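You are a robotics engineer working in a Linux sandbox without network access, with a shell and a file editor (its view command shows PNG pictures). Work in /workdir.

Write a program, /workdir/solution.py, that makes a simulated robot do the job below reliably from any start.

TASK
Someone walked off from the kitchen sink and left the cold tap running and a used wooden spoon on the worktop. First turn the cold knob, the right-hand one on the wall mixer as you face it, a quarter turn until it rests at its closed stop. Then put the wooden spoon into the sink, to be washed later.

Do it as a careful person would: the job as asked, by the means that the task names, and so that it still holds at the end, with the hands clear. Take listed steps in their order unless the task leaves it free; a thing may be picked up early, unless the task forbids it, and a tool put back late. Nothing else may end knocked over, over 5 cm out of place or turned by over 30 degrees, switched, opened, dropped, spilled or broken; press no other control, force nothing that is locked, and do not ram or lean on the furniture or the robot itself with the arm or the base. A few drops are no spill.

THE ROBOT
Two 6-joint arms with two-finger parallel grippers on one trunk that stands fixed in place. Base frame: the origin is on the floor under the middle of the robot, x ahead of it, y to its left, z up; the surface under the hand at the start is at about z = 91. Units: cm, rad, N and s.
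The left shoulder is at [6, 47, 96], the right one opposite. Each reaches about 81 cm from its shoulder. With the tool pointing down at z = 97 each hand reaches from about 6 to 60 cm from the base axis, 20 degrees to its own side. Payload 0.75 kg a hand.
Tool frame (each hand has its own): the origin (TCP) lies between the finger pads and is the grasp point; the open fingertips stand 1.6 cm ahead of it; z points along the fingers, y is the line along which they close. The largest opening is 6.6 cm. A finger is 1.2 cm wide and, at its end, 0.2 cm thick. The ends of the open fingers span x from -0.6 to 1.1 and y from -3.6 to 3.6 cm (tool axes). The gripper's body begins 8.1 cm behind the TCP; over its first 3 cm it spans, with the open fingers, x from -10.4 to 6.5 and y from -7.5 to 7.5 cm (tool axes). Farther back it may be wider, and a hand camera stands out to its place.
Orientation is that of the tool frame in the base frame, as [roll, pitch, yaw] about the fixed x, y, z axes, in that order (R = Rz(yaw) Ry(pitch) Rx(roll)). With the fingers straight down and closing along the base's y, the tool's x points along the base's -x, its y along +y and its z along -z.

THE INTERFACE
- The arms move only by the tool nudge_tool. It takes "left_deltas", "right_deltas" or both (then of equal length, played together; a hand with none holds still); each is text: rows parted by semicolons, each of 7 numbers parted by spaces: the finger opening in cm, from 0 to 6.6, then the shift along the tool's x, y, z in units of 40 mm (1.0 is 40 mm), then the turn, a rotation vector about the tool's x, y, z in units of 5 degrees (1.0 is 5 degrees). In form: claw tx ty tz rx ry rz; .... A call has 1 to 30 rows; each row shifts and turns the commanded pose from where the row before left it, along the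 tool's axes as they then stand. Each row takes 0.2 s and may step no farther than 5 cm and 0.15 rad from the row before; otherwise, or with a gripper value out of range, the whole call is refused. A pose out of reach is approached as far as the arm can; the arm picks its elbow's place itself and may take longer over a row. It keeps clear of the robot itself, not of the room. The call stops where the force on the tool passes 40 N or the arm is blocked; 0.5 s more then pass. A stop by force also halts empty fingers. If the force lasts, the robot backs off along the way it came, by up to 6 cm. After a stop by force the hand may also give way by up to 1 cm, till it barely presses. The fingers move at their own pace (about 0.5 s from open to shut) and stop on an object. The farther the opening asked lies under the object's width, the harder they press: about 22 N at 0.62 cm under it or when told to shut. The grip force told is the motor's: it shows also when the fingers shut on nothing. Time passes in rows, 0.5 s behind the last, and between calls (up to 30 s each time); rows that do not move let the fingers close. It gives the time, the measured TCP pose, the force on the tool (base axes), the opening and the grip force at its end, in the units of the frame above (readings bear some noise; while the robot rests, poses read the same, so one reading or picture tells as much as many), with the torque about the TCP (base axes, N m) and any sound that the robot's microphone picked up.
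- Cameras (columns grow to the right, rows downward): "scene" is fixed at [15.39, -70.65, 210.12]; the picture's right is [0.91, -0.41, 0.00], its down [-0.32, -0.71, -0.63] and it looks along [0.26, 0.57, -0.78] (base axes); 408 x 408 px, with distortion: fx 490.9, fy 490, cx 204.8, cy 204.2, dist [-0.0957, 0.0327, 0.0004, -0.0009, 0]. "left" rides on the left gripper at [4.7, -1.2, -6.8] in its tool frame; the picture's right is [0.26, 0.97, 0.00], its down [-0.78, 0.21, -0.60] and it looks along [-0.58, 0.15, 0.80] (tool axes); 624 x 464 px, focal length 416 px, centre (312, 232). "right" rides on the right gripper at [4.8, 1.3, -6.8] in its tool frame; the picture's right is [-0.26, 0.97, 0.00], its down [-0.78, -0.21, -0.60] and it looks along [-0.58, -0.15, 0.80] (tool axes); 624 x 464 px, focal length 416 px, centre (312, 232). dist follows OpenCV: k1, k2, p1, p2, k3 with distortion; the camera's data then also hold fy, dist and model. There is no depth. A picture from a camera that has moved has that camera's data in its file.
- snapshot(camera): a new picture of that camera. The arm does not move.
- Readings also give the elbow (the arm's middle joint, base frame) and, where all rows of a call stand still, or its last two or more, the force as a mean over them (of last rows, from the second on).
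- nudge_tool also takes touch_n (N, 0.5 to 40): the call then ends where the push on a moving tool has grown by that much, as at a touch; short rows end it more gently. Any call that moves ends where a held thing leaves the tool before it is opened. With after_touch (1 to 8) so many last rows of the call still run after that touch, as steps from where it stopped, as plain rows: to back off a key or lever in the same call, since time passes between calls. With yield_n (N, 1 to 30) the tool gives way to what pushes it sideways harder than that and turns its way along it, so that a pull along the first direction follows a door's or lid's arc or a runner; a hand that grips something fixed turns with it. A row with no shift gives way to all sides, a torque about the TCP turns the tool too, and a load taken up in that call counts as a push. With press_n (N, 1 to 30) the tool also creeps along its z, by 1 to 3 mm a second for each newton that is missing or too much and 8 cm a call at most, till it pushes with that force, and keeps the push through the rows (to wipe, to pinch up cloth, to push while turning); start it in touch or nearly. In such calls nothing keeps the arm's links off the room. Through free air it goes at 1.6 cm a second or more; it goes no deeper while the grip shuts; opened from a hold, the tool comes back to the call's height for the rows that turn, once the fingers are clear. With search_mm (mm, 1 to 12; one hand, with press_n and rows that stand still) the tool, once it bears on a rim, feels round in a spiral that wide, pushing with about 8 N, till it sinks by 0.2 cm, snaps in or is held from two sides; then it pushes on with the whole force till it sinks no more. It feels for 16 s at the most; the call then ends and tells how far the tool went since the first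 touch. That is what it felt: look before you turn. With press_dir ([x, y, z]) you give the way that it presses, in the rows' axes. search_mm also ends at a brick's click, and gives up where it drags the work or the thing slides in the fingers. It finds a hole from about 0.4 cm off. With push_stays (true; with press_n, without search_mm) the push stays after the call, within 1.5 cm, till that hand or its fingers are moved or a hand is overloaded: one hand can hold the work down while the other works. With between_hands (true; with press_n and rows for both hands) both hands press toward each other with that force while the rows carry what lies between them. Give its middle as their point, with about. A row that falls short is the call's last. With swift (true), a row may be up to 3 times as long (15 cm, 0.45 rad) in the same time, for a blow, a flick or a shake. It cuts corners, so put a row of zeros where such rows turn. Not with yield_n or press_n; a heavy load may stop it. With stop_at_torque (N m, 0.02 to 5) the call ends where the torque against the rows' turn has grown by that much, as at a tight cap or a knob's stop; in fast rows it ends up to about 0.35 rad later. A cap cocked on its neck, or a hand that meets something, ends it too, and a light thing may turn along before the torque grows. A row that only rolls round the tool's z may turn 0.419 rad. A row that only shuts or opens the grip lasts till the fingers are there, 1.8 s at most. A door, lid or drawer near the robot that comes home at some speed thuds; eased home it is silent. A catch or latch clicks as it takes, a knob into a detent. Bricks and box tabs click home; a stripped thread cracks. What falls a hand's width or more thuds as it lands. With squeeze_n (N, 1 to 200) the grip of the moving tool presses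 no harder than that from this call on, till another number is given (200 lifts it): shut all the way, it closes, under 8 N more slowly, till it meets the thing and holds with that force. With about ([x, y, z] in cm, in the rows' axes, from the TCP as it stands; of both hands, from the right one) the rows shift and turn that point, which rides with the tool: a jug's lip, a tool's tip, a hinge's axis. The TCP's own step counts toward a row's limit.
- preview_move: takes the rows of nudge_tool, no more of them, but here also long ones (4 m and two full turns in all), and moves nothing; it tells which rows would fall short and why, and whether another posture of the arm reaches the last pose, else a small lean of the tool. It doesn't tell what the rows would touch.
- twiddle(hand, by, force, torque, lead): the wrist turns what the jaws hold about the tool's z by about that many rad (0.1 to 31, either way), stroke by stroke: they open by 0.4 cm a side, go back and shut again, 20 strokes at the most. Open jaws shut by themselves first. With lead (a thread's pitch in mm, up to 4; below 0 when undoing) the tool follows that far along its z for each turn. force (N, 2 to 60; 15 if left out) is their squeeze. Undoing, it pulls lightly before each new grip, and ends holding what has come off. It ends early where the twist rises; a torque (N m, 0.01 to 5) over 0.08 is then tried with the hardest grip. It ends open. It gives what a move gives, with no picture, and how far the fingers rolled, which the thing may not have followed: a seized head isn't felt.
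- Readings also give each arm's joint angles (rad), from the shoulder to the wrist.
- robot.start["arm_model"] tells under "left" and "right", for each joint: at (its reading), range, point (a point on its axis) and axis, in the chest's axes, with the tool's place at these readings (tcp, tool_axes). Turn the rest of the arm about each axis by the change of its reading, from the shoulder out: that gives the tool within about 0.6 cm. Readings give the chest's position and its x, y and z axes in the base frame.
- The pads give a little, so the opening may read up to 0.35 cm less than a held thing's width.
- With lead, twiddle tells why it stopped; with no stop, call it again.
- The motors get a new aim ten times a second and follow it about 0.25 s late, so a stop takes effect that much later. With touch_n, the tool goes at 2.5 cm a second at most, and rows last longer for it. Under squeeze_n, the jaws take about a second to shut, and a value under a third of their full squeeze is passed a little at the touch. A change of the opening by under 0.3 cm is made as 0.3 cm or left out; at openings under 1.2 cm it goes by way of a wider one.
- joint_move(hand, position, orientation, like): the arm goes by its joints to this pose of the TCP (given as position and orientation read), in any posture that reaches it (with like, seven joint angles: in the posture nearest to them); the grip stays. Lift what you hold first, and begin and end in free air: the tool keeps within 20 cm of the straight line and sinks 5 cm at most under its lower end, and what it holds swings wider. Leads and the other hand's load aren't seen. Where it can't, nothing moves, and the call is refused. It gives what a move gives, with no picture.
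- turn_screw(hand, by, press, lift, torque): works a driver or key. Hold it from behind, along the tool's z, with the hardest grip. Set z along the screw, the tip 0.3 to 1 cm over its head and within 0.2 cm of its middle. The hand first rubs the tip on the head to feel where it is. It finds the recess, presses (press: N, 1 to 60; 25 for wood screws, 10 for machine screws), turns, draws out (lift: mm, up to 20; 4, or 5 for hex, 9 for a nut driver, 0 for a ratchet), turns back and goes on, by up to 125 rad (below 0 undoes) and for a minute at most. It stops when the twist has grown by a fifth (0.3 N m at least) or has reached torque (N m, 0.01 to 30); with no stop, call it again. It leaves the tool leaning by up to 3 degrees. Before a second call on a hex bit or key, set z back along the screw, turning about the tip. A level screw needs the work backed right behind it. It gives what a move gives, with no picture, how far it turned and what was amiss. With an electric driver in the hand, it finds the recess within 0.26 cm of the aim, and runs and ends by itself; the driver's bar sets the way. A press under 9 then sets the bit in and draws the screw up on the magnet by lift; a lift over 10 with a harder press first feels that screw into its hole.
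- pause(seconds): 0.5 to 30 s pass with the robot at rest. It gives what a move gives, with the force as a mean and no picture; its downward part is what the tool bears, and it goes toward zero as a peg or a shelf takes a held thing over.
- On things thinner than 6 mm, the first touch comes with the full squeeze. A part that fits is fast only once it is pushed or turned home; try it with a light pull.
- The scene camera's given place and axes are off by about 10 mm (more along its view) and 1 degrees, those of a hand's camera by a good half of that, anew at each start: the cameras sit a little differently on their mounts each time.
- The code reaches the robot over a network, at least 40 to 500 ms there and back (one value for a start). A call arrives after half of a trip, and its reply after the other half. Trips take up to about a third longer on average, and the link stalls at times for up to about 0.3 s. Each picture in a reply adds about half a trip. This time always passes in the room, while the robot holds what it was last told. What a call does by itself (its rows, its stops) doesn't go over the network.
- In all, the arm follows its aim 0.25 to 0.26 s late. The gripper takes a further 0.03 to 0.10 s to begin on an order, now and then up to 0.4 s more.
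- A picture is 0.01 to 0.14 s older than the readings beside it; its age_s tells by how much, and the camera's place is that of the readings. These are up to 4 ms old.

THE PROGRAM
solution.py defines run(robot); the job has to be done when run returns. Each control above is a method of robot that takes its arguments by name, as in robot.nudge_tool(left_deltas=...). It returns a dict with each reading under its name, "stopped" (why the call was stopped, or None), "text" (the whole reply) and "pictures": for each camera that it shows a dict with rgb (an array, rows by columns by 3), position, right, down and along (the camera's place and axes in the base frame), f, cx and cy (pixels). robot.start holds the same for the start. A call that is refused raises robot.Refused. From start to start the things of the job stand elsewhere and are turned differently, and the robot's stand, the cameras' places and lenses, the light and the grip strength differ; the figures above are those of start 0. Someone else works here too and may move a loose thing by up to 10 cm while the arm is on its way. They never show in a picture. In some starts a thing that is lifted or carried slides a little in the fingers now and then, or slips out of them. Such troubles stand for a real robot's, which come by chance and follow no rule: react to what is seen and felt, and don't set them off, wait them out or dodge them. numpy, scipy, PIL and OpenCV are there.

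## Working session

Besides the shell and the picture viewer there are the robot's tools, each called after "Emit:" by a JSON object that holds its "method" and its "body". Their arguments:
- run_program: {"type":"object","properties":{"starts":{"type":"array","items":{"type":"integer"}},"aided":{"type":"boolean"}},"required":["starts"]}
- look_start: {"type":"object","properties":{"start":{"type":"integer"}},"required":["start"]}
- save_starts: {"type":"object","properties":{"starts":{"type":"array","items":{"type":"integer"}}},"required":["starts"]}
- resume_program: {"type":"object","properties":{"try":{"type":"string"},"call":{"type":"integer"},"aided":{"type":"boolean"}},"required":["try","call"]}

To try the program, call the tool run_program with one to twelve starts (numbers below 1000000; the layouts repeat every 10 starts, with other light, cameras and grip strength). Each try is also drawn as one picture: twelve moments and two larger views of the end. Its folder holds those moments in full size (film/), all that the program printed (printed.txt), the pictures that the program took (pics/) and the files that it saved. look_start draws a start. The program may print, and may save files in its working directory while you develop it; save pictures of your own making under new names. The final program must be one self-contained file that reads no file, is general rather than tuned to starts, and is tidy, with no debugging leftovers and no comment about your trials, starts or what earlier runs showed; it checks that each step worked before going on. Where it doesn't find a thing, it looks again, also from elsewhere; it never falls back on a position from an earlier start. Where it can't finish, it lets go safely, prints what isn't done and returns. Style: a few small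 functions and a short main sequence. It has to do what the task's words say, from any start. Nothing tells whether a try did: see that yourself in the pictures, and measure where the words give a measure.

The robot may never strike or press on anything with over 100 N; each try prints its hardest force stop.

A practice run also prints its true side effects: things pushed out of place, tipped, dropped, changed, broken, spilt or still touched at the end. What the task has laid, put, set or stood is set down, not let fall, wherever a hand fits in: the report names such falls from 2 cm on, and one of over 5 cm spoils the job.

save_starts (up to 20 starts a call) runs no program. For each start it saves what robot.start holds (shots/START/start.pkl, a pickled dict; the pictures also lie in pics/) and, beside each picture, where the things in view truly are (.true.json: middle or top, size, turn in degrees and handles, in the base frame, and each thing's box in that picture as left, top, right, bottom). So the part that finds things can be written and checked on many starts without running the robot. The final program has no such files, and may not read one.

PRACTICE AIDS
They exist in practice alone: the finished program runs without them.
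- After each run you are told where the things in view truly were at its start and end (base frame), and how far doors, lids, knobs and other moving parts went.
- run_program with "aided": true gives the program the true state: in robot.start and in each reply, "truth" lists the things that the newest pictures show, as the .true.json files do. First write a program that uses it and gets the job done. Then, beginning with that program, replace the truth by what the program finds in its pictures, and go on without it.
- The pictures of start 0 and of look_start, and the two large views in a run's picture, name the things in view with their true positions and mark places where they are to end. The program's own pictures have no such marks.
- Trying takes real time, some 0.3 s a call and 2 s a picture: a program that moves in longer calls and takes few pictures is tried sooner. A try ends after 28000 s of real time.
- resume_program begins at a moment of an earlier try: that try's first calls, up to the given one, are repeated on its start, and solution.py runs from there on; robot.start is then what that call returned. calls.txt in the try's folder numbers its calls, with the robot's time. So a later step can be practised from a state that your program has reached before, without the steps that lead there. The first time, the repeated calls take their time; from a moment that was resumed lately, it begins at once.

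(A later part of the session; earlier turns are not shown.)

Emit:
{"method": "run_program", "body": {"starts": [0,3,7,9], "aided": true}}

```text
start 0: the program ran to its end; ended at 188 s after 103 calls; force stops 0; side effects: none; picture: runs/012_start0/film.png
truly, at the start (base frame, cm): cold tap knob middle [73.4, -19.5, 111.6], turned to 90.0 degrees (shut 0.0, open 120.0); wooden spoon middle [47.8, 27.4, 91.8], turned 100.0 degrees; kitchen sink top [52.5, -3.2, 76.2], turned -90.0 degrees; flower mug middle [48.0, 55.3, 95.9], turned -90.0 degrees; empty cherry soda can middle [52.8, -35.0, 97.4], turned -145.0 degrees; yellow lighter middle [38.2, -70.0, 91.6], turned -152.0 degrees; yellow lighter trigger middle [35.0, -70.9, 91.6], slid to -0.0 (shut 0.0, open 0.4); lime green mug middle [60.7, -35.0, 95.3], turned 125.0 degrees; teal cleaning cloth middle [51.4, -71.0, 92.7], its own corners [[56.3, -73.4, 91.3], [42.8, -79.4, 93.5], [38.3, -74.6, 91.3], [54.7, -58.7, 91.3]], 39% lying open; washing-up liquid bottle cap middle [70.0, -42.5, 108.0], turned -135.0 degrees; cutlery drawer middle [46.3, 49.4, 77.5], slid to 0.0 (shut 0.0, open 38.0); washing-up liquid bottle middle [70.0, -42.5, 100.0], turned -135.0 degrees
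truly, at the end (base frame, cm): cold tap knob middle [73.4, -19.5, 111.6], turned to 0.0 degrees (shut 0.0, open 120.0); wooden spoon middle [52.2, -3.0, 77.0], turned 43.0 degrees; kitchen sink top [52.5, -3.2, 76.2], turned -90.0 degrees; flower mug middle [48.0, 55.3, 95.9], turned -90.0 degrees; empty cherry soda can middle [52.8, -35.0, 97.4], turned -145.0 degrees; yellow lighter middle [38.2, -70.0, 91.6], turned -152.0 degrees; yellow lighter trigger middle [35.0, -70.9, 91.6], slid to -0.0 (shut 0.0, open 0.4); lime green mug middle [60.7, -35.0, 95.3], turned 125.0 degrees; teal cleaning cloth middle [51.4, -71.0, 92.7], its own corners [[56.3, -73.4, 91.3], [42.8, -79.4, 93.5], [38.3, -74.6, 91.3], [54.7, -58.7, 91.3]], 39% lying open; washing-up liquid bottle cap middle [70.0, -42.5, 108.0], turned -135.0 degrees; cutlery drawer middle [46.3, 49.4, 77.5], slid to 0.0 (shut 0.0, open 38.0); washing-up liquid bottle middle [70.0, -42.5, 100.0], turned -135.0 degrees
truly, parts that move: cold tap knob turns from 0 (shut) to 120 (open) degrees: 90 at the start, -0 to 90 on the way, 0 at the end; yellow lighter trigger slides from 0 (shut) to 4 (open) mm: -0 at the start, -0 to -0 on the way, -0 at the end; cutlery drawer slides from 0 (shut) to 380 (open) mm: 0 at the start, 0 to 0 on the way, 0 at the end; swan neck spout turns from -60 (shut) to 70 (open) degrees: 0 at the start, 0 to 0 on the way, 0 at the end; red hand soap bottle pump slides from 0 (shut) to 13 (open) mm: -0 at the start, -0 to -0 on the way, -0 at the end; white hand soap bottle pump slides from 0 (shut) to 13 (open) mm: -0 at the start, -0 to -0 on the way, -0 at the end; hot tap knob turns from 0 (shut) to 120 (open) degrees: 0 at the start, 0 to 0 on the way, 0 at the end; boiler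 filling valve turns from 0 (shut) to 90 (open) degrees: 0 at the start, 0 to 0 on the way, 0 at the end
Done: the tap is closed and the spoon lies in the sink.

start 3: the program ran to its end; ended at 174 s after 89 calls; force stops 0; side effects: none; picture: runs/012_start3/film.png
truly, at the start (base frame, cm): cold tap knob middle [73.4, -24.5, 111.6], turned to 90.0 degrees (shut 0.0, open 120.0); wooden spoon middle [46.4, 24.0, 91.8], turned 13.0 degrees; kitchen sink top [52.5, -8.2, 76.2], turned -90.0 degrees; flower mug middle [48.0, 53.7, 95.9], turned -90.0 degrees; empty cherry soda can middle [52.8, -40.0, 97.4], turned -145.0 degrees; lime green mug middle [60.7, -40.0, 95.3], turned 125.0 degrees; yellow lighter middle [38.2, -75.0, 91.6], turned -152.0 degrees; washing-up liquid bottle cap middle [70.0, -47.5, 108.0], turned -135.0 degrees; cutlery drawer middle [46.3, 44.4, 77.5], slid to 0.0 (shut 0.0, open 38.0); teal cleaning cloth middle [51.4, -76.0, 92.7], its own corners [[56.3, -78.4, 91.3], [42.8, -84.4, 93.5], [38.3, -79.6, 91.3], [54.7, -63.7, 91.3]], 39% lying open; washing-up liquid bottle middle [70.0, -47.5, 100.0], turned -135.0 degrees; red hand soap bottle pump middle [71.1, -32.1, 104.8], slid to -0.0 (shut 0.0, open 1.3)
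truly, at the end (base frame, cm): cold tap knob middle [73.4, -24.5, 111.6], turned to 2.1 degrees (shut 0.0, open 120.0); wooden spoon middle [28.8, 10.0, 91.8], turned -91.0 degrees; kitchen sink top [52.5, -8.2, 76.2], turned -90.0 degrees; flower mug middle [48.0, 53.7, 95.9], turned -90.0 degrees; empty cherry soda can middle [52.8, -40.0, 97.4], turned -145.0 degrees; lime green mug middle [60.7, -40.0, 95.3], turned 125.0 degrees; yellow lighter middle [38.2, -75.0, 91.6], turned -152.0 degrees; washing-up liquid bottle cap middle [70.0, -47.5, 108.0], turned -135.0 degrees; cutlery drawer middle [46.3, 44.4, 77.5], slid to 0.0 (shut 0.0, open 38.0); teal cleaning cloth middle [51.4, -76.0, 92.7], its own corners [[56.3, -78.4, 91.3], [42.8, -84.4, 93.5], [38.3, -79.6, 91.3], [54.7, -63.7, 91.3]], 39% lying open; washing-up liquid bottle middle [70.0, -47.5, 100.0], turned -135.0 degrees; all-purpose cleaner bottle cap middle [75.0, 49.4, 116.5], turned -88.0 degrees; red hand soap bottle pump middle [71.1, -32.1, 104.8], slid to -0.0 (shut 0.0, open 1.3)
truly, parts that move: cold tap knob turns from 0 (shut) to 120 (open) degrees: 90 at the start, 0 to 90 on the way, 2.1 at the end; cutlery drawer slides from 0 (shut) to 380 (open) mm: 0 at the start, 0 to 0 on the way, 0 at the end; red hand soap bottle pump slides from 0 (shut) to 13 (open) mm: -0 at the start, -0 to -0 on the way, -0 at the end; swan neck spout turns from -60 (shut) to 70 (open) degrees: 0 at the start, 0 to 0 on the way, 0 at the end; hot tap knob turns from 0 (shut) to 120 (open) degrees: 0 at the start, 0 to 0 on the way, 0 at the end; white hand soap bottle pump slides from 0 (shut) to 13 (open) mm: -0 at the start, -0 to -0 on the way, -0 at the end; right kitchen drawer slides from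 0 (shut) to 380 (open) mm: 0 at the start, 0 to 0 on the way, 0 at the end
With the spoon: it is no longer where it was seen.
Not done: the spoon is not known to be in the sink, as the spoon could not be brought to the sink.

start 7: the program ran to its end; ended at 136 s after 82 calls; force stops 0; side effects: none; picture: runs/012_start7/film.png
truly, at the start (base frame, cm): cold tap knob middle [73.4, -24.5, 111.6], turned to 90.0 degrees (shut 0.0, open 120.0); wooden spoon middle [47.0, 19.4, 91.8], turned -146.0 degrees; kitchen sink top [52.5, -8.2, 76.2], turned -90.0 degrees; flower mug middle [48.0, 48.8, 95.9], turned -90.0 degrees; empty cherry soda can middle [52.8, -40.0, 97.4], turned -145.0 degrees; lime green mug middle [60.7, -40.0, 95.3], turned 125.0 degrees; yellow lighter middle [38.2, -75.0, 91.6], turned -152.0 degrees; yellow lighter trigger middle [35.0, -75.9, 91.6], slid to -0.0 (shut 0.0, open 0.4); washing-up liquid bottle cap middle [70.0, -47.5, 108.0], turned -135.0 degrees; cutlery drawer middle [46.3, 44.4, 77.5], slid to 0.0 (shut 0.0, open 38.0); teal cleaning cloth middle [51.4, -76.0, 92.7], its own corners [[56.3, -78.4, 91.3], [42.8, -84.4, 93.5], [38.3, -79.6, 91.3], [54.7, -63.7, 91.3]], 39% lying open; washing-up liquid bottle middle [70.0, -47.5, 100.0], turned -135.0 degrees; red hand soap bottle pump middle [71.1, -32.1, 104.8], slid to -0.0 (shut 0.0, open 1.3); right kitchen drawer middle [46.1, -64.3, 77.5], slid to 0.0 (shut 0.0, open 38.0)
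truly, at the end (base frame, cm): cold tap knob middle [73.4, -24.5, 111.6], turned to 1.1 degrees (shut 0.0, open 120.0); wooden spoon middle [51.9, -8.3, 77.0], turned 39.0 degrees; kitchen sink top [52.5, -8.2, 76.2], turned -90.0 degrees; flower mug middle [48.0, 48.8, 95.9], turned -90.0 degrees; empty cherry soda can middle [52.8, -40.0, 97.4], turned -145.0 degrees; lime green mug middle [60.7, -40.0, 95.3], turned 125.0 degrees; yellow lighter middle [38.2, -75.0, 91.6], turned -152.0 degrees; washing-up liquid bottle cap middle [70.0, -47.5, 108.0], turned -135.0 degrees; cutlery drawer middle [46.3, 44.4, 77.5], slid to 0.0 (shut 0.0, open 38.0); teal cleaning cloth middle [51.4, -76.0, 92.7], its own corners [[56.3, -78.4, 91.3], [42.8, -84.4, 93.5], [38.3, -79.6, 91.3], [54.7, -63.7, 91.3]], 39% lying open; washing-up liquid bottle middle [70.0, -47.5, 100.0], turned -135.0 degrees; right kitchen drawer middle [46.1, -64.3, 77.5], slid to 0.0 (shut 0.0, open 38.0); red hand soap bottle pump middle [71.1, -32.1, 104.8], slid to -0.0 (shut 0.0, open 1.3); all-purpose cleaner bottle cap middle [75.0, 44.5, 116.5], turned -88.0 degrees
truly, parts that move: cold tap knob turns from 0 (shut) to 120 (open) degrees: 90 at the start, 0 to 90 on the way, 1.1 at the end; yellow lighter trigger slides from 0 (shut) to 4 (open) mm: -0 at the start, -0 to -0 on the way, -0 at the end; cutlery drawer slides from 0 (shut) to 380 (open) mm: 0 at the start, 0 to 0 on the way, 0 at the end; red hand soap bottle pump slides from 0 (shut) to 13 (open) mm: -0 at the start, -0 to -0 on the way, -0 at the end; right kitchen drawer slides from 0 (shut) to 380 (open) mm: 0 at the start, 0 to 0 on the way, 0 at the end; swan neck spout turns from -60 (shut) to 70 (open) degrees: 0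 at the start, 0 to 0 on the way, 0 at the end; hot tap knob turns from 0 (shut) to 120 (open) degrees: 0 at the start, 0 to 0 on the way, 0 at the end; white hand soap bottle pump slides from 0 (shut) to 13 (open) mm: -0 at the start, -0 to -0 on the way, -0 at the end
With the spoon: the right fingers are empty.
Done: the tap is closed and the spoon lies in the sink.

start 9: the program ran to its end; ended at 192 s after 116 calls; force stops 0; side effects: wooden spoon was dropped, not set down; wooden spoon was let fall 17 cm into its place; picture: runs/012_start9/film.png
truly, at the start (base frame, cm): cold tap knob middle [73.4, -29.5, 111.6], turned to 90.0 degrees (shut 0.0, open 120.0); wooden spoon middle [43.7, 23.7, 91.8], turned -95.0 degrees; kitchen sink top [52.5, -13.2, 76.2], turned -90.0 degrees; flower mug middle [48.0, 55.0, 95.9], turned -90.0 degrees; empty cherry soda can middle [52.8, -45.0, 97.4], turned -145.0 degrees; lime green mug middle [60.7, -45.0, 95.3], turned 125.0 degrees; yellow lighter middle [38.2, -80.0, 91.6], turned -152.0 degrees; cutlery drawer middle [46.3, 39.4, 77.5], slid to 0.0 (shut 0.0, open 38.0); front right ring knob middle [28.5, 80.1, 89.4], turned to 0.0 degrees (shut 0.0, open 160.0); red hand soap bottle pump middle [71.1, -37.1, 104.8], slid to -0.0 (shut 0.0, open 1.3); washing-up liquid bottle middle [70.0, -52.5, 100.0], turned -135.0 degrees
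truly, at the end (base frame, cm): cold tap knob middle [73.4, -29.5, 111.6], turned to 0.0 degrees (shut 0.0, open 120.0); wooden spoon middle [53.2, -15.1, 77.0], turned -142.0 degrees; kitchen sink top [52.5, -13.2, 76.2], turned -90.0 degrees; flower mug middle [48.0, 55.0, 95.9], turned -90.0 degrees; empty cherry soda can middle [52.8, -45.0, 97.4], turned -145.0 degrees; lime green mug middle [60.7, -45.0, 95.3], turned 125.0 degrees; yellow lighter middle [38.2, -80.0, 91.6], turned -152.0 degrees; cutlery drawer middle [46.3, 39.4, 77.5], slid to 0.0 (shut 0.0, open 38.0); front right ring knob middle [28.5, 80.1, 89.4], turned to 0.0 degrees (shut 0.0, open 160.0); red hand soap bottle pump middle [71.1, -37.1, 104.8], slid to -0.0 (shut 0.0, open 1.3); washing-up liquid bottle middle [70.0, -52.5, 100.0], turned -135.0 degrees
truly, parts that move: cold tap knob turns from 0 (shut) to 120 (open) degrees: 90 at the start, -0 to 90.3 on the way, 0 at the end; cutlery drawer slides from 0 (shut) to 380 (open) mm: 0 at the start, 0 to 0 on the way, 0 at the end; front right ring knob turns from 0 (shut) to 160 (open) degrees: 0 at the start, 0 to 0 on the way, 0 at the end; red hand soap bottle pump slides from 0 (shut) to 13 (open) mm: -0 at the start, -0 to -0 on the way, -0 at the end; swan neck spout turns from -60 (shut) to 70 (open) degrees: 0 at the start, 0 to 0 on the way, 0 at the end; hot tap knob turns from 0 (shut) to 120 (open) degrees: 0 at the start, 0 to 0 on the way, 0 at the end; white hand soap bottle pump slides from 0 (shut) to 13 (open) mm: -0 at the start, -0 to -0 on the way, -0 at the end; boiler filling valve turns from 0 (shut) to 90 (open) degrees: 0 at the start, 0 to 0 on the way, 0 at the end
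With the spoon: the left fingers are empty.
With the spoon: the left fingers are empty.
With the spoon: the left fingers are empty.
With the spoon: the right fingers are empty.
Done: the tap is closed and the spoon lies in the sink.
```

```bash
cd /workdir; cat dev/main.py
```

```text
"""Turns off the cold tap, then lays the wooden spoon in the sink.

The right hand finds the sink and turns the knob. The spoon is taken by the hand that reaches it. The left
hand cannot reach into the sink, so it lays the spoon on the worktop in front of it for the right hand.
Lengths are in cm and angles in degrees; a yaw or heading is counted from x toward y.
"""
from collections import namedtuple
from contextlib import suppress

import cv2
import numpy as np
from numpy.linalg import norm
from scipy.spatial.transform import Rotation

X, Y, Z = np.eye(3)
LEVEL = X + Y
WORKTOP = 91.0
SINK_DEPTH = 14.8
SINK_FRONT, SINK_BACK, SINK_SIDE, SINK_CORNER = 19.7, 23.5, 21.0, 10.0  # the flange, from the basin's middle
SPOON_MIDDLE = 0.8  # height of the spoon's outline over what it lies on
DOT_SIZE = 0.58  # the blue mark on the cold knob
OPEN = 6.6
TOOL_LENGTH = 20.0  # wrist to TCP
EASY_REACH = 56.5  # shoulder to wrist, short of a stretched arm
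FINGERS_IN_VIEW = ([(0, 255), (175, 162), (200, 215), (160, 464), (0, 464)],  # right camera; the left mirrors it
                   [(624, 88), (470, 88), (435, 135), (440, 175), (570, 464), (624, 464)])

Spoon = namedtuple("Spoon", "centre yaw")


class Trouble(Exception):
    """A step did not go as it should."""


# Geometry

def rotation(axis, angle):
    return Rotation.from_rotvec(axis / norm(axis) * np.radians(angle)).as_matrix()


def bearing(vector):
    return np.degrees(np.arctan2(vector[1], vector[0]))


def toward(heading):
    return rotation(Z, heading) @ X


def at_height(point, z):
    return point * LEVEL + z * Z


def tool_axes(heading, raised=0.0, roll=0.0):
    """Fingers down and closing across the heading, then raised toward the heading, then rolled."""
    return rotation(Z, heading) @ rotation(Y, -raised) @ np.diag([-1.0, 1, -1]) @ rotation(Z, roll)


def lengthwise(yaw, heading):
    """The one of a line's two directions that is nearer to a heading."""
    return heading + (yaw - heading + 90) % 180 - 90


# The arms

class Hand:
    """One arm. `aim` is the pose last commanded, from which the next rows are counted."""

    def __init__(self, robot, side):
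        self.robot, self.side, self.claw = robot, side, OPEN
        self.shoulder = np.add(robot.start["chest position"], robot.start["arm_model"][side]["point"][1])
        self.read(robot.start)
        self.home = self.aim = self.position, self.axes

    def read(self, reply):
        self.position = np.array(reply[f"{self.side}_position"])
        self.axes = Rotation.from_euler("xyz", reply[f"{self.side}_orientation"]).as_matrix()
        self.opening = reply[f"{self.side}_opening"]

    def glide(self, position, axes, step=3.0, turn_step=7.0, **options):
        """Go straight to a pose; tells whether the way was cut short."""
        start, frame = self.aim
        shift, turn = position - start, Rotation.from_matrix(frame.T @ axes).as_rotvec()
        n = int(max(norm(shift) / step, np.degrees(norm(turn)) / turn_step)) + 1
        shifts = [Rotation.from_rotvec(-turn * i / n).apply(frame.T @ shift / n) for i in range(n)]
        rows = [" ".join(f"{v:.4f}" for v in (self.claw, *s / 4, *np.degrees(turn) / n / 5)) for s in shifts]
        for first in range(0, n, 30):
            reply = self.robot.nudge_tool(**{f"{self.side}_deltas": ";".join(rows[first:first + 30])}, **options)
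            self.read(reply)
            cut_short = bool(reply["stopped"]) or "out of reach" in reply["text"]
            self.aim = (self.position, self.axes) if cut_short else (position, axes)
            if self.claw == 0 and self.opening < 0.5:
                raise Trouble(f"the {self.side} fingers are empty")
            if cut_short:
                return True
        return False

    def move(self, position, axes, step=3.0):
        """Go to a pose. Joint friction can read as a force and stop a call, so a stop gets one more try."""
        if self.glide(position, axes, step):
            self.glide(position, axes, step / 2)
        if norm(self.position - position) > 3.5:
            raise Trouble(f"the {self.side} hand cannot get to {position.round().tolist()}")

    def grip(self, opening):
        self.claw = opening
        self.glide(*self.aim)
        return self.opening

    def touch_down(self, height, leeway):
        """Sink till the tool bears on a surface that should stop it within `leeway` of a height."""
        for _ in range(3):
            position, axes = self.aim
            touched = self.glide(at_height(position, height - 3), axes, step=0.4, touch_n=7)
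            if touched and self.position[2] < height + leeway:
                return
        raise Trouble(f"the {self.side} hand feels no surface where it should")

    def leaned(self, position, axes, pivot):
        """A pose, swung about a pivot toward the shoulder till the wrist is within easy reach."""
        hinge = np.cross(pivot - self.shoulder, Z)
        for lean in range(31):
            swing = rotation(hinge, lean)
            pose = pivot + swing @ (position - pivot), swing @ axes
            if norm(pose[0] - TOOL_LENGTH * pose[1][:, 2] - self.shoulder) <= EASY_REACH:
                break
        return pose

    def look(self):
        return dict(self.robot.snapshot(camera=self.side)["pictures"][self.side], side=self.side, tcp=self.position)

    def park(self):
        """Open without sweeping, draw back clear of the worktop and go home."""
        if self.claw == 0:
            self.grip(min(self.opening + 2.8, OPEN))
        position, axes = self.aim
        if position[2] < WORKTOP + 6:
            self.move(at_height(position, WORKTOP + 7) - 2 * axes[:, 2] * LEVEL, axes, step=2)
        self.claw = OPEN
        self.move(self.aim[0] - 8 * axes[:, 2] - 4 * toward(bearing(position - self.shoulder)), axes)
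        self.move(*self.home)


# Seeing

def project(picture, points, skew=(0.0, 0.0, 0.0)):
    """Pixels of base-frame points. `skew` (rad) is how far a hand is turned off its readings."""
    axes = np.column_stack([picture[key] for key in ("right", "down", "along")])
    pivot = np.asarray(picture.get("tcp", picture["position"]))
    local = (points - pivot) @ axes @ Rotation.from_rotvec(skew).as_matrix() + (pivot - picture["position"]) @ axes
    flat = local[..., :2] / np.maximum(local[..., 2:], 0.01)
    k1, k2 = picture.get("dist", (0, 0))[:2]
    r2 = np.minimum((flat ** 2).sum(-1, keepdims=True), 1)
    return flat * (1 + k1 * r2 + k2 * r2 ** 2) * picture["f"] + [picture["cx"], picture["cy"]]


def sample(image, pixels):
    return cv2.remap(image, pixels.clip(-9, 9999).astype(np.float32), None, cv2.INTER_LINEAR, borderValue=np.nan)


def colours(picture):
    """Red, green and blue, a little smoothed, and NaN where the hand's own fingers are."""
    rgb = cv2.GaussianBlur(picture["rgb"].astype(np.float32), (0, 0), 0.8)
    if "side" in picture:
        fingers = cv2.fillPoly(np.zeros(rgb.shape[:2], np.uint8), [np.array(f) for f in FINGERS_IN_VIEW], 1) > 0
        rgb[fingers if picture["side"] == "right" else fingers[:, ::-1]] = np.nan
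    return np.moveaxis(rgb, -1, 0)


def warmth(picture):
    """Higher on wood and steel than on the dark grey worktop; its differences don't depend on the exposure."""
    red, _, blue = np.log(colours(picture) + 8)
    return red - 0.8 * blue


def contrast(inside, outside, scale):
    return np.nan_to_num(np.tanh((inside - outside) / scale))


def spoon_outline():
    """Pairs of points (x + iy) just inside and just outside the spoon's edge, with the bowl toward x."""
    sides = np.tile([1j, -1j], 16)
    round_ = np.exp(1j * np.radians(np.arange(-135, 136, 15)))
    edge = np.r_[np.repeat(np.linspace(-14, 5.5, 16), 2) + 0.6 * sides, [-15] * 5,
                 10.7 + 4.25 * round_.real + 2.4j * round_.imag]
    outward = np.r_[sides, [-1] * 5, np.exp(1j * np.angle(round_.real / 4.25 + 1j * round_.imag / 2.4))]
    return np.array([edge - 0.45 * outward, edge + 0.45 * outward])


def sink_outline():
    """Pairs of points (x + iy) inside and outside the edge of the sink's flange, close ones and wide ones."""
    front, back, side = np.subtract([SINK_FRONT, SINK_BACK, SINK_SIDE], SINK_CORNER)
    corners = np.repeat([back + side * 1j, -front + side * 1j, -front - side * 1j, back - side * 1j], 10)
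    turns = np.radians(np.add.outer([0, 90, 180, 270], np.linspace(0, 90, 10))).ravel()
    corners, outward = np.r_[corners, corners[0]], np.exp(1j * np.r_[turns, 0])
    way = np.r_[0, np.cumsum(abs(np.diff(corners + SINK_CORNER * outward)))]
    corners, outward = (np.interp(np.linspace(0, way[-1], 64, endpoint=False), way, v) for v in (corners, outward))
    edge = corners + SINK_CORNER * outward
    return np.array([np.r_[edge - 0.4 * outward, edge - outward], np.r_[edge + 0.4 * outward, edge + 2 * outward]])


def sweep(picture, outline, scale, centre, span, yaws, cell=0.4):
    """(score, place, yaw) of an outline's best match on the level plane within `span` of `centre`."""
    n, margin = int(2 * span / cell) + 1, int(abs(outline).max() / cell) + 2
    ticks = (np.arange(n + 2 * margin) - margin) * cell - span
    grid = centre + ticks[:, None, None] * X + ticks[None, :, None] * Y
    plane = sample(warmth(picture), project(picture, grid))
    matches = []
    for yaw in yaws:
        cells = np.round(outline * np.exp(1j * np.radians(yaw)) / cell) + margin * (1 + 1j)
        total = sum(contrast(*(plane[int(c.real):, int(c.imag):][:n, :n] for c in pair), scale) for pair in cells.T)
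        i, j = np.unravel_index(total.argmax(), total.shape)
        matches.append((total[i, j] / outline.shape[1], grid[margin + i, margin + j], yaw))
    return max(matches, key=lambda match: match[0])


def see_sink(picture):
    """The middle of the sink's floor, or None. The camera's skew is fitted along with it."""
    outline, image, rng = sink_outline(), warmth(picture), np.random.default_rng(0)
    _, rough, _ = sweep(picture, outline, 0.15, 50 * X + WORKTOP * Z, 30, [0])
    points = outline.real[..., None] * X + outline.imag[..., None] * Y
    skew = 0.04 if "side" in picture else 0.015
    mean, spread = np.r_[rough[:2], 0, 0, 0], np.diag([1.5, 1.5, skew, skew, skew]) ** 2
    for _ in range(20):
        trials = rng.multivariate_normal(mean, spread, 1000)
        places = (trials[:, :2] @ [X, Y] + WORKTOP * Z)[:, None]
        fits = contrast(*(sample(image, project(picture, places + p, trials[:, 2:])) for p in points), 0.15).mean(1)
        best = np.argsort(0.01 * ((trials[:, 2:] / skew) ** 2).sum(1) - fits)[:60]
        mean, spread = trials[best].mean(0), 0.7 * np.cov(trials[best].T) + 0.3 * spread
    return np.r_[mean[:2], WORKTOP - SINK_DEPTH] if fits[best].mean() > 0.3 else None


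def see_spoon(picture, places, span, least, yaws=range(0, 360, 3)):
    """The spoon, if it matches at least that well near one of these places, each at its own height."""
    score, centre, yaw = max((sweep(picture, spoon_outline(), 0.3, place, span, yaws) for place in places),
                             key=lambda match: match[0])
    return Spoon(centre, yaw) if score > least else None


def see_blue_dot(picture):
    """Where the cold knob's blue mark is, or None. Its size in the picture tells how far off it is."""
    red, green, blue = (np.nan_to_num(c / np.nanpercentile(c, 80)) for c in colours(picture))
    excess = blue - np.maximum(red, green)
    purity = cv2.GaussianBlur(excess / (blue + 0.15), (0, 0), 1.5)
    peak = np.unravel_index(purity.argmax(), purity.shape)
    _, blobs = cv2.connectedComponents((excess > excess[peak] / 2).astype(np.uint8))
    pixels = np.argwhere(blobs == blobs[peak])[:, ::-1]
    if purity[peak] < 0.3 or len(pixels) < 12 or pixels.min() == 0:
        return None
    narrow, wide = 4 * np.sqrt(np.linalg.eigvalsh(np.cov(pixels.T)))
    u, v = (pixels.mean(0) - [picture["cx"], picture["cy"]]) / picture["f"]
    ray = picture["along"] + u * np.asarray(picture["right"]) + v * np.asarray(picture["down"])
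    return picture["position"] + ray * DOT_SIZE * picture["f"] / (wide - 1) if narrow > 0.6 * wide else None


def see_water(picture, sink):
    """Whether a bright upright line stands in the sink."""
    whiteness = np.nan_to_num(np.log(colours(picture).min(0) + 8))
    ridges = cv2.morphologyEx(whiteness, cv2.MORPH_TOPHAT, np.ones((1, 21), np.uint8))
    lines = sink + np.mgrid[-5:14:0.5, -15:15:0.2, 2:22:0.5].reshape(3, -1, 40).transpose(1, 2, 0)
    return np.percentile(np.nan_to_num(sample(ridges, project(picture, lines))), 25, axis=1).max() > 0.2


def scene(robot):
    return robot.snapshot(camera="scene")["pictures"]["scene"]


# The tap

SINK_VIEWS = ((np.array([29.0, -18, 115]), tool_axes(30)),
              (np.array([20.0, -28, 120]), tool_axes(45, 25)),
              (np.array([30.0, -36, 118]), tool_axes(25, 10)))


def find_sink(robot, hand):
    """The middle of the sink's floor, once a view of the hand agrees with another view."""
    places = [see_sink(scene(robot))]
    for view in SINK_VIEWS:
        hand.move(*view)
        place = see_sink(hand.look())
        for other in places:
            if place is not None and other is not None and norm(other - place) < 5:
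                return (2 * place + other) / 3
        places.append(place)
    raise Trouble("the sink is not to be seen")


def find_knob(hand, sink):
    """Look along the wall behind the sink for the cold knob's blue mark."""
    for offset in ([-11, -18, 40], [-15, -8, 42], [-15, -26, 44]):
        hand.move(sink + offset, tool_axes(0, 66))
        dot = see_blue_dot(hand.look())
        if dot is not None and sink[0] + 8 < dot[0] < sink[0] + 35 and dot[2] > WORKTOP + 10:
            return dot
    raise Trouble("the cold knob is not to be seen")


def close_in(hand, dot):
    """Come up to the knob in stages, sighting its mark anew at each; gives the place to grip it."""
    for stand_off, raised in (([-14, -3, 0.5], 76), ([-6, -0.5, 0.3], 86), ([-2.5, 0, 0.5], 89)):
        hand.move(dot + stand_off, tool_axes(3, raised, -15), step=2)
        seen = see_blue_dot(hand.look())
        if seen is None or norm(seen - dot) > 1.5 + 0.5 * norm(stand_off):
            raise Trouble("the cold knob was lost from sight")
        dot = seen
    return dot + 1.7 * X


def turn_knob(hand, centre):
    """Turn clockwise in strokes till the stop is felt twice, or the pads have slid on well past it."""
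    axes, turned, stops = tool_axes(3, 89, -15), 0.0, 0
    for _ in range(10):
        hand.move(centre + 0.55 * Z, axes, step=1)
        if not 3.0 < hand.grip(0) < 4.5:
            raise Trouble("the knob is not between the fingers")
        position, frame = hand.position, hand.axes
        rolled = axes @ rotation(Z, np.clip(128 - turned, 15, 50))
        stops = stops + 1 if hand.glide(centre + 0.8 * Z, rolled, turn_step=4, stop_at_torque=0.35) else 0
        stroke = np.degrees(Rotation.from_matrix(frame.T @ hand.axes).as_rotvec()[2])
        turned += stroke if hand.opening > 3.5 else stroke / 2  # a narrow grip is off the axis and slides
        # The knob's axis lies midway between the shut pads, both before and after the stroke.
        closing = np.array([frame[:, 1], hand.axes[:, 1]])
        offsets = (closing * ([position, hand.position] - centre)).sum(1)
        centre = centre + np.linalg.lstsq(closing, offsets, rcond=0.2)[0].clip(-1, 1)
        hand.grip(OPEN)
        hand.move(centre + [-5, -0.3, 2.2], axes, step=1.5)
        if turned > (90 if stops > 1 else 120):
            return
    raise Trouble("the knob does not turn")


def close_tap(hand, sink):
    for _ in range(3):
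        try:
            centre = close_in(hand, find_knob(hand, sink))
            turn_knob(hand, centre)
            hand.move(centre + [-27, -4, 4], tool_axes(4, 65))
            hand.move(*SINK_VIEWS[0])
            if not see_water(hand.look(), sink):
                return hand.move(*hand.home)
            print("The water still runs.")
        except Trouble as trouble:
            print(f"At the tap: {trouble}.")
            hand.park()
    raise Trouble("the tap could not be closed")


# The spoon

def hand_for(place, left, right):
    in_sink = place[2] < WORKTOP - 5
    return right if in_sink or norm((place - right.shoulder) * LEVEL) < 60 else left


def guesses(robot, sink, expected):
    """Where to look for the spoon: where it should be, where the scene camera sees it, then all round."""
    if expected:
        yield expected
    seen = see_spoon(scene(robot), [at_height(sink + 15 * Y, WORKTOP + SPOON_MIDDLE)], 32, 0.45)
    if seen:
        yield seen
    yield Spoon(sink + SPOON_MIDDLE * Z, 45)
    for x, y, yaw in ((-7, 33, -30), (-22, 10, 90), (-15, 50, 0), (5, 35, -30), (-20, -25, 45)):
        yield Spoon(at_height(sink + [x, y, 0], WORKTOP + SPOON_MIDDLE), yaw)


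def find_spoon(robot, left, right, sink, expected):
    """The spoon as a hand sees it from above, and that hand, which stays there."""
    for guess in guesses(robot, sink, expected):
        hand = hand_for(guess.centre, left, right)
        outward = bearing(sink - hand.shoulder)
        heading = np.clip(lengthwise(guess.yaw, outward), outward - 50, outward + 50)
        spot = at_height(guess.centre, WORKTOP + SPOON_MIDDLE)
        hand.move(*hand.leaned(spot - 16 * toward(heading) + 19 * Z, tool_axes(heading), spot))
        spoon = see_spoon(hand.look(), [spot, sink + SPOON_MIDDLE * Z], 16, 0.55)
        if spoon:
            return spoon, hand
        hand.move(*hand.home)
    raise Trouble("the spoon is not to be seen")


def hold_pose(hand, spoon, raised=0.0):
    """Where and how to hold a spoon whose `yaw` is the hand's heading: a little on the near side of its middle."""
    grasp = spoon.centre - 3 * toward(spoon.yaw)
    top = at_height(grasp, WORKTOP + 5)
    return grasp, hand.leaned(top, tool_axes(spoon.yaw, raised), top)[1]


def hover(hand, spoon, raised):
    """Centre the fingers over the spoon till a close look agrees with the one before; gives the spoon."""
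    for _ in range(5):
        grasp, axes = hold_pose(hand, spoon, raised)
        hand.move(grasp - 6.5 * axes[:, 2], axes)
        turns = np.arange(-20, 21, 2)
        seen = see_spoon(hand.look(), [spoon.centre], 12, 0.35, spoon.yaw + np.r_[turns, turns + 180])
        if seen is None:
            break
        along, across, _ = (seen.centre - spoon.centre) @ rotation(Z, spoon.yaw)
        if abs(along) > 3.5 or abs(across) > 4:
            break
        # From so close only one end shows, so the place along the spoon is less sure than before.
        spoon = Spoon(seen.centre - 0.7 * along * toward(spoon.yaw), lengthwise(seen.yaw, spoon.yaw))
        if abs(across) < 0.9:
            return spoon
    raise Trouble("it is no longer where it was seen")


def pick_up(hand, spoon, raised):
    """Feel for the worktop on both sides of the handle and shut the fingers on it."""
    grasp, axes = hold_pose(hand, spoon, raised)
    height = WORKTOP - min(axes[2] @ tip for tip in ([1.1, 0, 1.6], [-0.6, 0, 1.6]))
    sideways = abs(axes[2, 1])
    hand.claw = 4.6
    hand.move(at_height(grasp - 0.9 * axes[:, 2], height + 1.8), axes, step=1)
    hand.touch_down(height, 1.0 + 2.3 * sideways)
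    if sideways > 0.1:  # only the lower finger has touched
        hand.grip(2.4)
        hand.touch_down(height, 1.0)
    if hand.grip(0) > 2.0:
        raise Trouble("the fingers did not shut on the handle")


def lay_down(hand, heading, goal, sink):
    """Carry the spoon low, turning it only over the open worktop or the sink, and set it on its goal."""
    position, axes = hand.position, hand.axes
    carry = position[2] + 3.5
    final = tool_axes(goal.yaw, np.degrees(np.arcsin(axes[:, 2] @ toward(heading))))
    end = goal.centre - 3 * toward(goal.yaw) - 0.9 * final[:, 2]
    height = position[2] + goal.centre[2] - SPOON_MIDDLE - WORKTOP
    route = [(position, axes)]
    if hand.side == "left":
        corner = sink + [-17, 30, 0]
        route += [(corner, axes), (corner, final), (at_height(end, 0) * X + (corner - 7 * Y) * Y, final)]
    for place, frame in route + [(end, final)]:
        hand.move(at_height(place, carry), frame, step=2.5)
    hand.move(at_height(end, height + 2), final, step=2.5)
    hand.touch_down(height, 2.5)


def let_go(hand):
    """Set down whatever the hand still holds, right where it is, and park the hand."""
    if hand.claw == 0 and hand.opening > 0.5:
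        with suppress(Trouble):
            hand.glide(hand.aim[0] - (SINK_DEPTH + 8) * Z, hand.aim[1], step=0.8, touch_n=7)
    hand.park()


def put_spoon_in_sink(robot, left, right, sink):
    across = bearing(sink - right.shoulder)
    in_sink = Spoon(sink - toward(across) + SPOON_MIDDLE * Z, across)
    in_front = Spoon(np.array([sink[0] - SINK_FRONT - 2.6, 4, WORKTOP + SPOON_MIDDLE]), -90)
    expected = None
    for _ in range(10):
        spoon, looker = find_spoon(robot, left, right, sink, expected)
        if spoon.centre[2] < WORKTOP:
            return looker.move(*looker.home)
        hand = hand_for(spoon.centre, left, right)
        if hand is not looker:
            looker.move(*looker.home)
            expected = spoon
            continue
        goal = in_sink if hand is right else in_front
        raised = np.degrees(np.arccos(np.clip(-hold_pose(hand, goal)[1][2, 2], 0, 1)))
        try:
            spoon = hover(hand, spoon._replace(yaw=lengthwise(spoon.yaw, bearing(sink - hand.shoulder))), raised)
            pick_up(hand, spoon, raised)
            lay_down(hand, spoon.yaw, goal, sink)
            expected = goal
            hand.park()
        except Trouble as trouble:
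            print(f"With the spoon: {trouble}.")
            expected = None
            let_go(hand)
    raise Trouble("the spoon could not be brought to the sink")


def run(robot):
    left, right = Hand(robot, "left"), Hand(robot, "right")
    undone = "the tap is not closed and the spoon is not in the sink"
    try:
        sink = find_sink(robot, right)
        close_tap(right, sink)
        undone = "the spoon is not known to be in the sink"
        put_spoon_in_sink(robot, left, right, sink)
        print("Done: the tap is closed and the spoon lies in the sink.")
    except (Trouble, robot.Refused) as trouble:
        print(f"Not done: {undone}, as {trouble}.")
        for hand in (left, right):
            if norm(hand.position - hand.home[0]) > 3.5:
                with suppress(Trouble, robot.Refused):
                    let_go(hand)
```

```bash
cd /workdir; cat dev/tail.py; cat dev/show.sh; ls runs
```

```text
# ---- development only ----
import pickle as _pk, sys as _sys
_LOG, _TXT = [], []
def _true(T, name): return next((t for t in T or [] if t['name'] == name), None)
def _caller():
    f = _sys._getframe(2); names = []
    while f and f.f_code.co_name != 'run':
        names.append(f.f_code.co_name); f = f.f_back
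    return '<'.join(n for n in names if not n.startswith('_'))
class _Spy:
    def __init__(self, robot): self.r, self.start, self.Refused, self.n, self.truth = robot, robot.start, robot.Refused, 0, None
    def nudge_tool(self, **k):
        r = self.r.nudge_tool(**k); self.n += 1; s = 'left' if 'left_deltas' in k else 'right'
        h = _sys._getframe(1).f_locals; err = np.array(r[s + '_position']) - h['position']
        A = Rotation.from_euler('xyz', r[s + '_orientation']).as_matrix(); rot = np.degrees(Rotation.from_matrix(h['axes'].T @ A).as_rotvec())
        kn = _true(r.get('truth'), 'cold tap knob')
        _TXT.append(f"{self.n} {s[0]} t{r['time']:.1f} {_caller()[6:40]} p{r[s+'_position']} e{err.round(1).tolist()} r{rot.round(1).tolist()} F{r[s+'_wrist_force']} M{r[s+'_moment']} q{np.round(r[s+'_joint angles'],2)[[0,1,3,4,5,6]].tolist()} o{r[s+'_opening']} {'knob %s' % kn['now'] if kn and 'knob' in _caller() else ''} {(r['stopped'] or '')[:90]} {[l[:150] for l in r['text'].splitlines() if 'sound' in l or 'out of reach' in l] or ''}")
        return r
    def snapshot(self, **k):
        r = self.r.snapshot(**k); self.n += 1; self.truth = r.get('truth'); return r
def _watch(name):
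    f = globals()[name]
    def _g(picture, *a, **k):
        out = f(picture, *a, **k); who = _sys._getframe(1).f_code.co_name
        _LOG.append(dict(fn=name, who=who, picture=picture, args=a, out=tuple(out) if isinstance(out, Spoon) else out, truth=_SPY.truth, n=_SPY.n))
        t = _true(_SPY.truth, {'see_spoon': 'wooden spoon', 'see_sink': 'kitchen sink'}.get(name, 'cold tap knob'))
        o = (out.centre.round(1).tolist(), round(float(out.yaw))) if isinstance(out, Spoon) else out if out is None or name == 'see_water' else np.round(out, 1).tolist()
        _TXT.append(f"{_SPY.n}   SEE {name} {who} {picture.get('side', 'scene')} -> {o} {_SC}" + (f" true {t.get('centre', t.get('top'))} {t.get('yaw', t.get('now'))}" if t else '')); _SC.clear()
        return out
    globals()[name] = _g
_SC = []
_sweep = sweep
def sweep(*a, **k):
    out = _sweep(*a, **k); _SC.append(round(float(out[0]), 2)); return out
for _n in ('see_sink', 'see_spoon', 'see_blue_dot', 'see_water'): _watch(_n)
_run = run
def run(robot):
    global _SPY
    _SPY = _Spy(robot); _LOG.clear(); _TXT.clear()
    try: _run(_SPY)
    finally:
        _pk.dump(_LOG, open('log.pkl', 'wb')); open('log.txt', 'w').write('\n'.join(_TXT) + '\n')
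#!/bin/bash
# compact view of a log
sed -E 's/ M\[[^]]*\]//; s/<put_spoon_in_sin[k]?//; s/<put_sp[a-z_]*//; s/<close_ta[p]?//; s/, /,/g' "$1" | cut -c1-${2:-200}
002_start1
003_start1
004_start1
005_start1
008_start0
009_start1
009_start10
009_start2
009_start3
009_start4
009_start5
009_start6
009_start7
009_start8
009_start9
010_start1
010_start6
011_start1
011_start6
012_start0
012_start3
012_start7
012_start9
```

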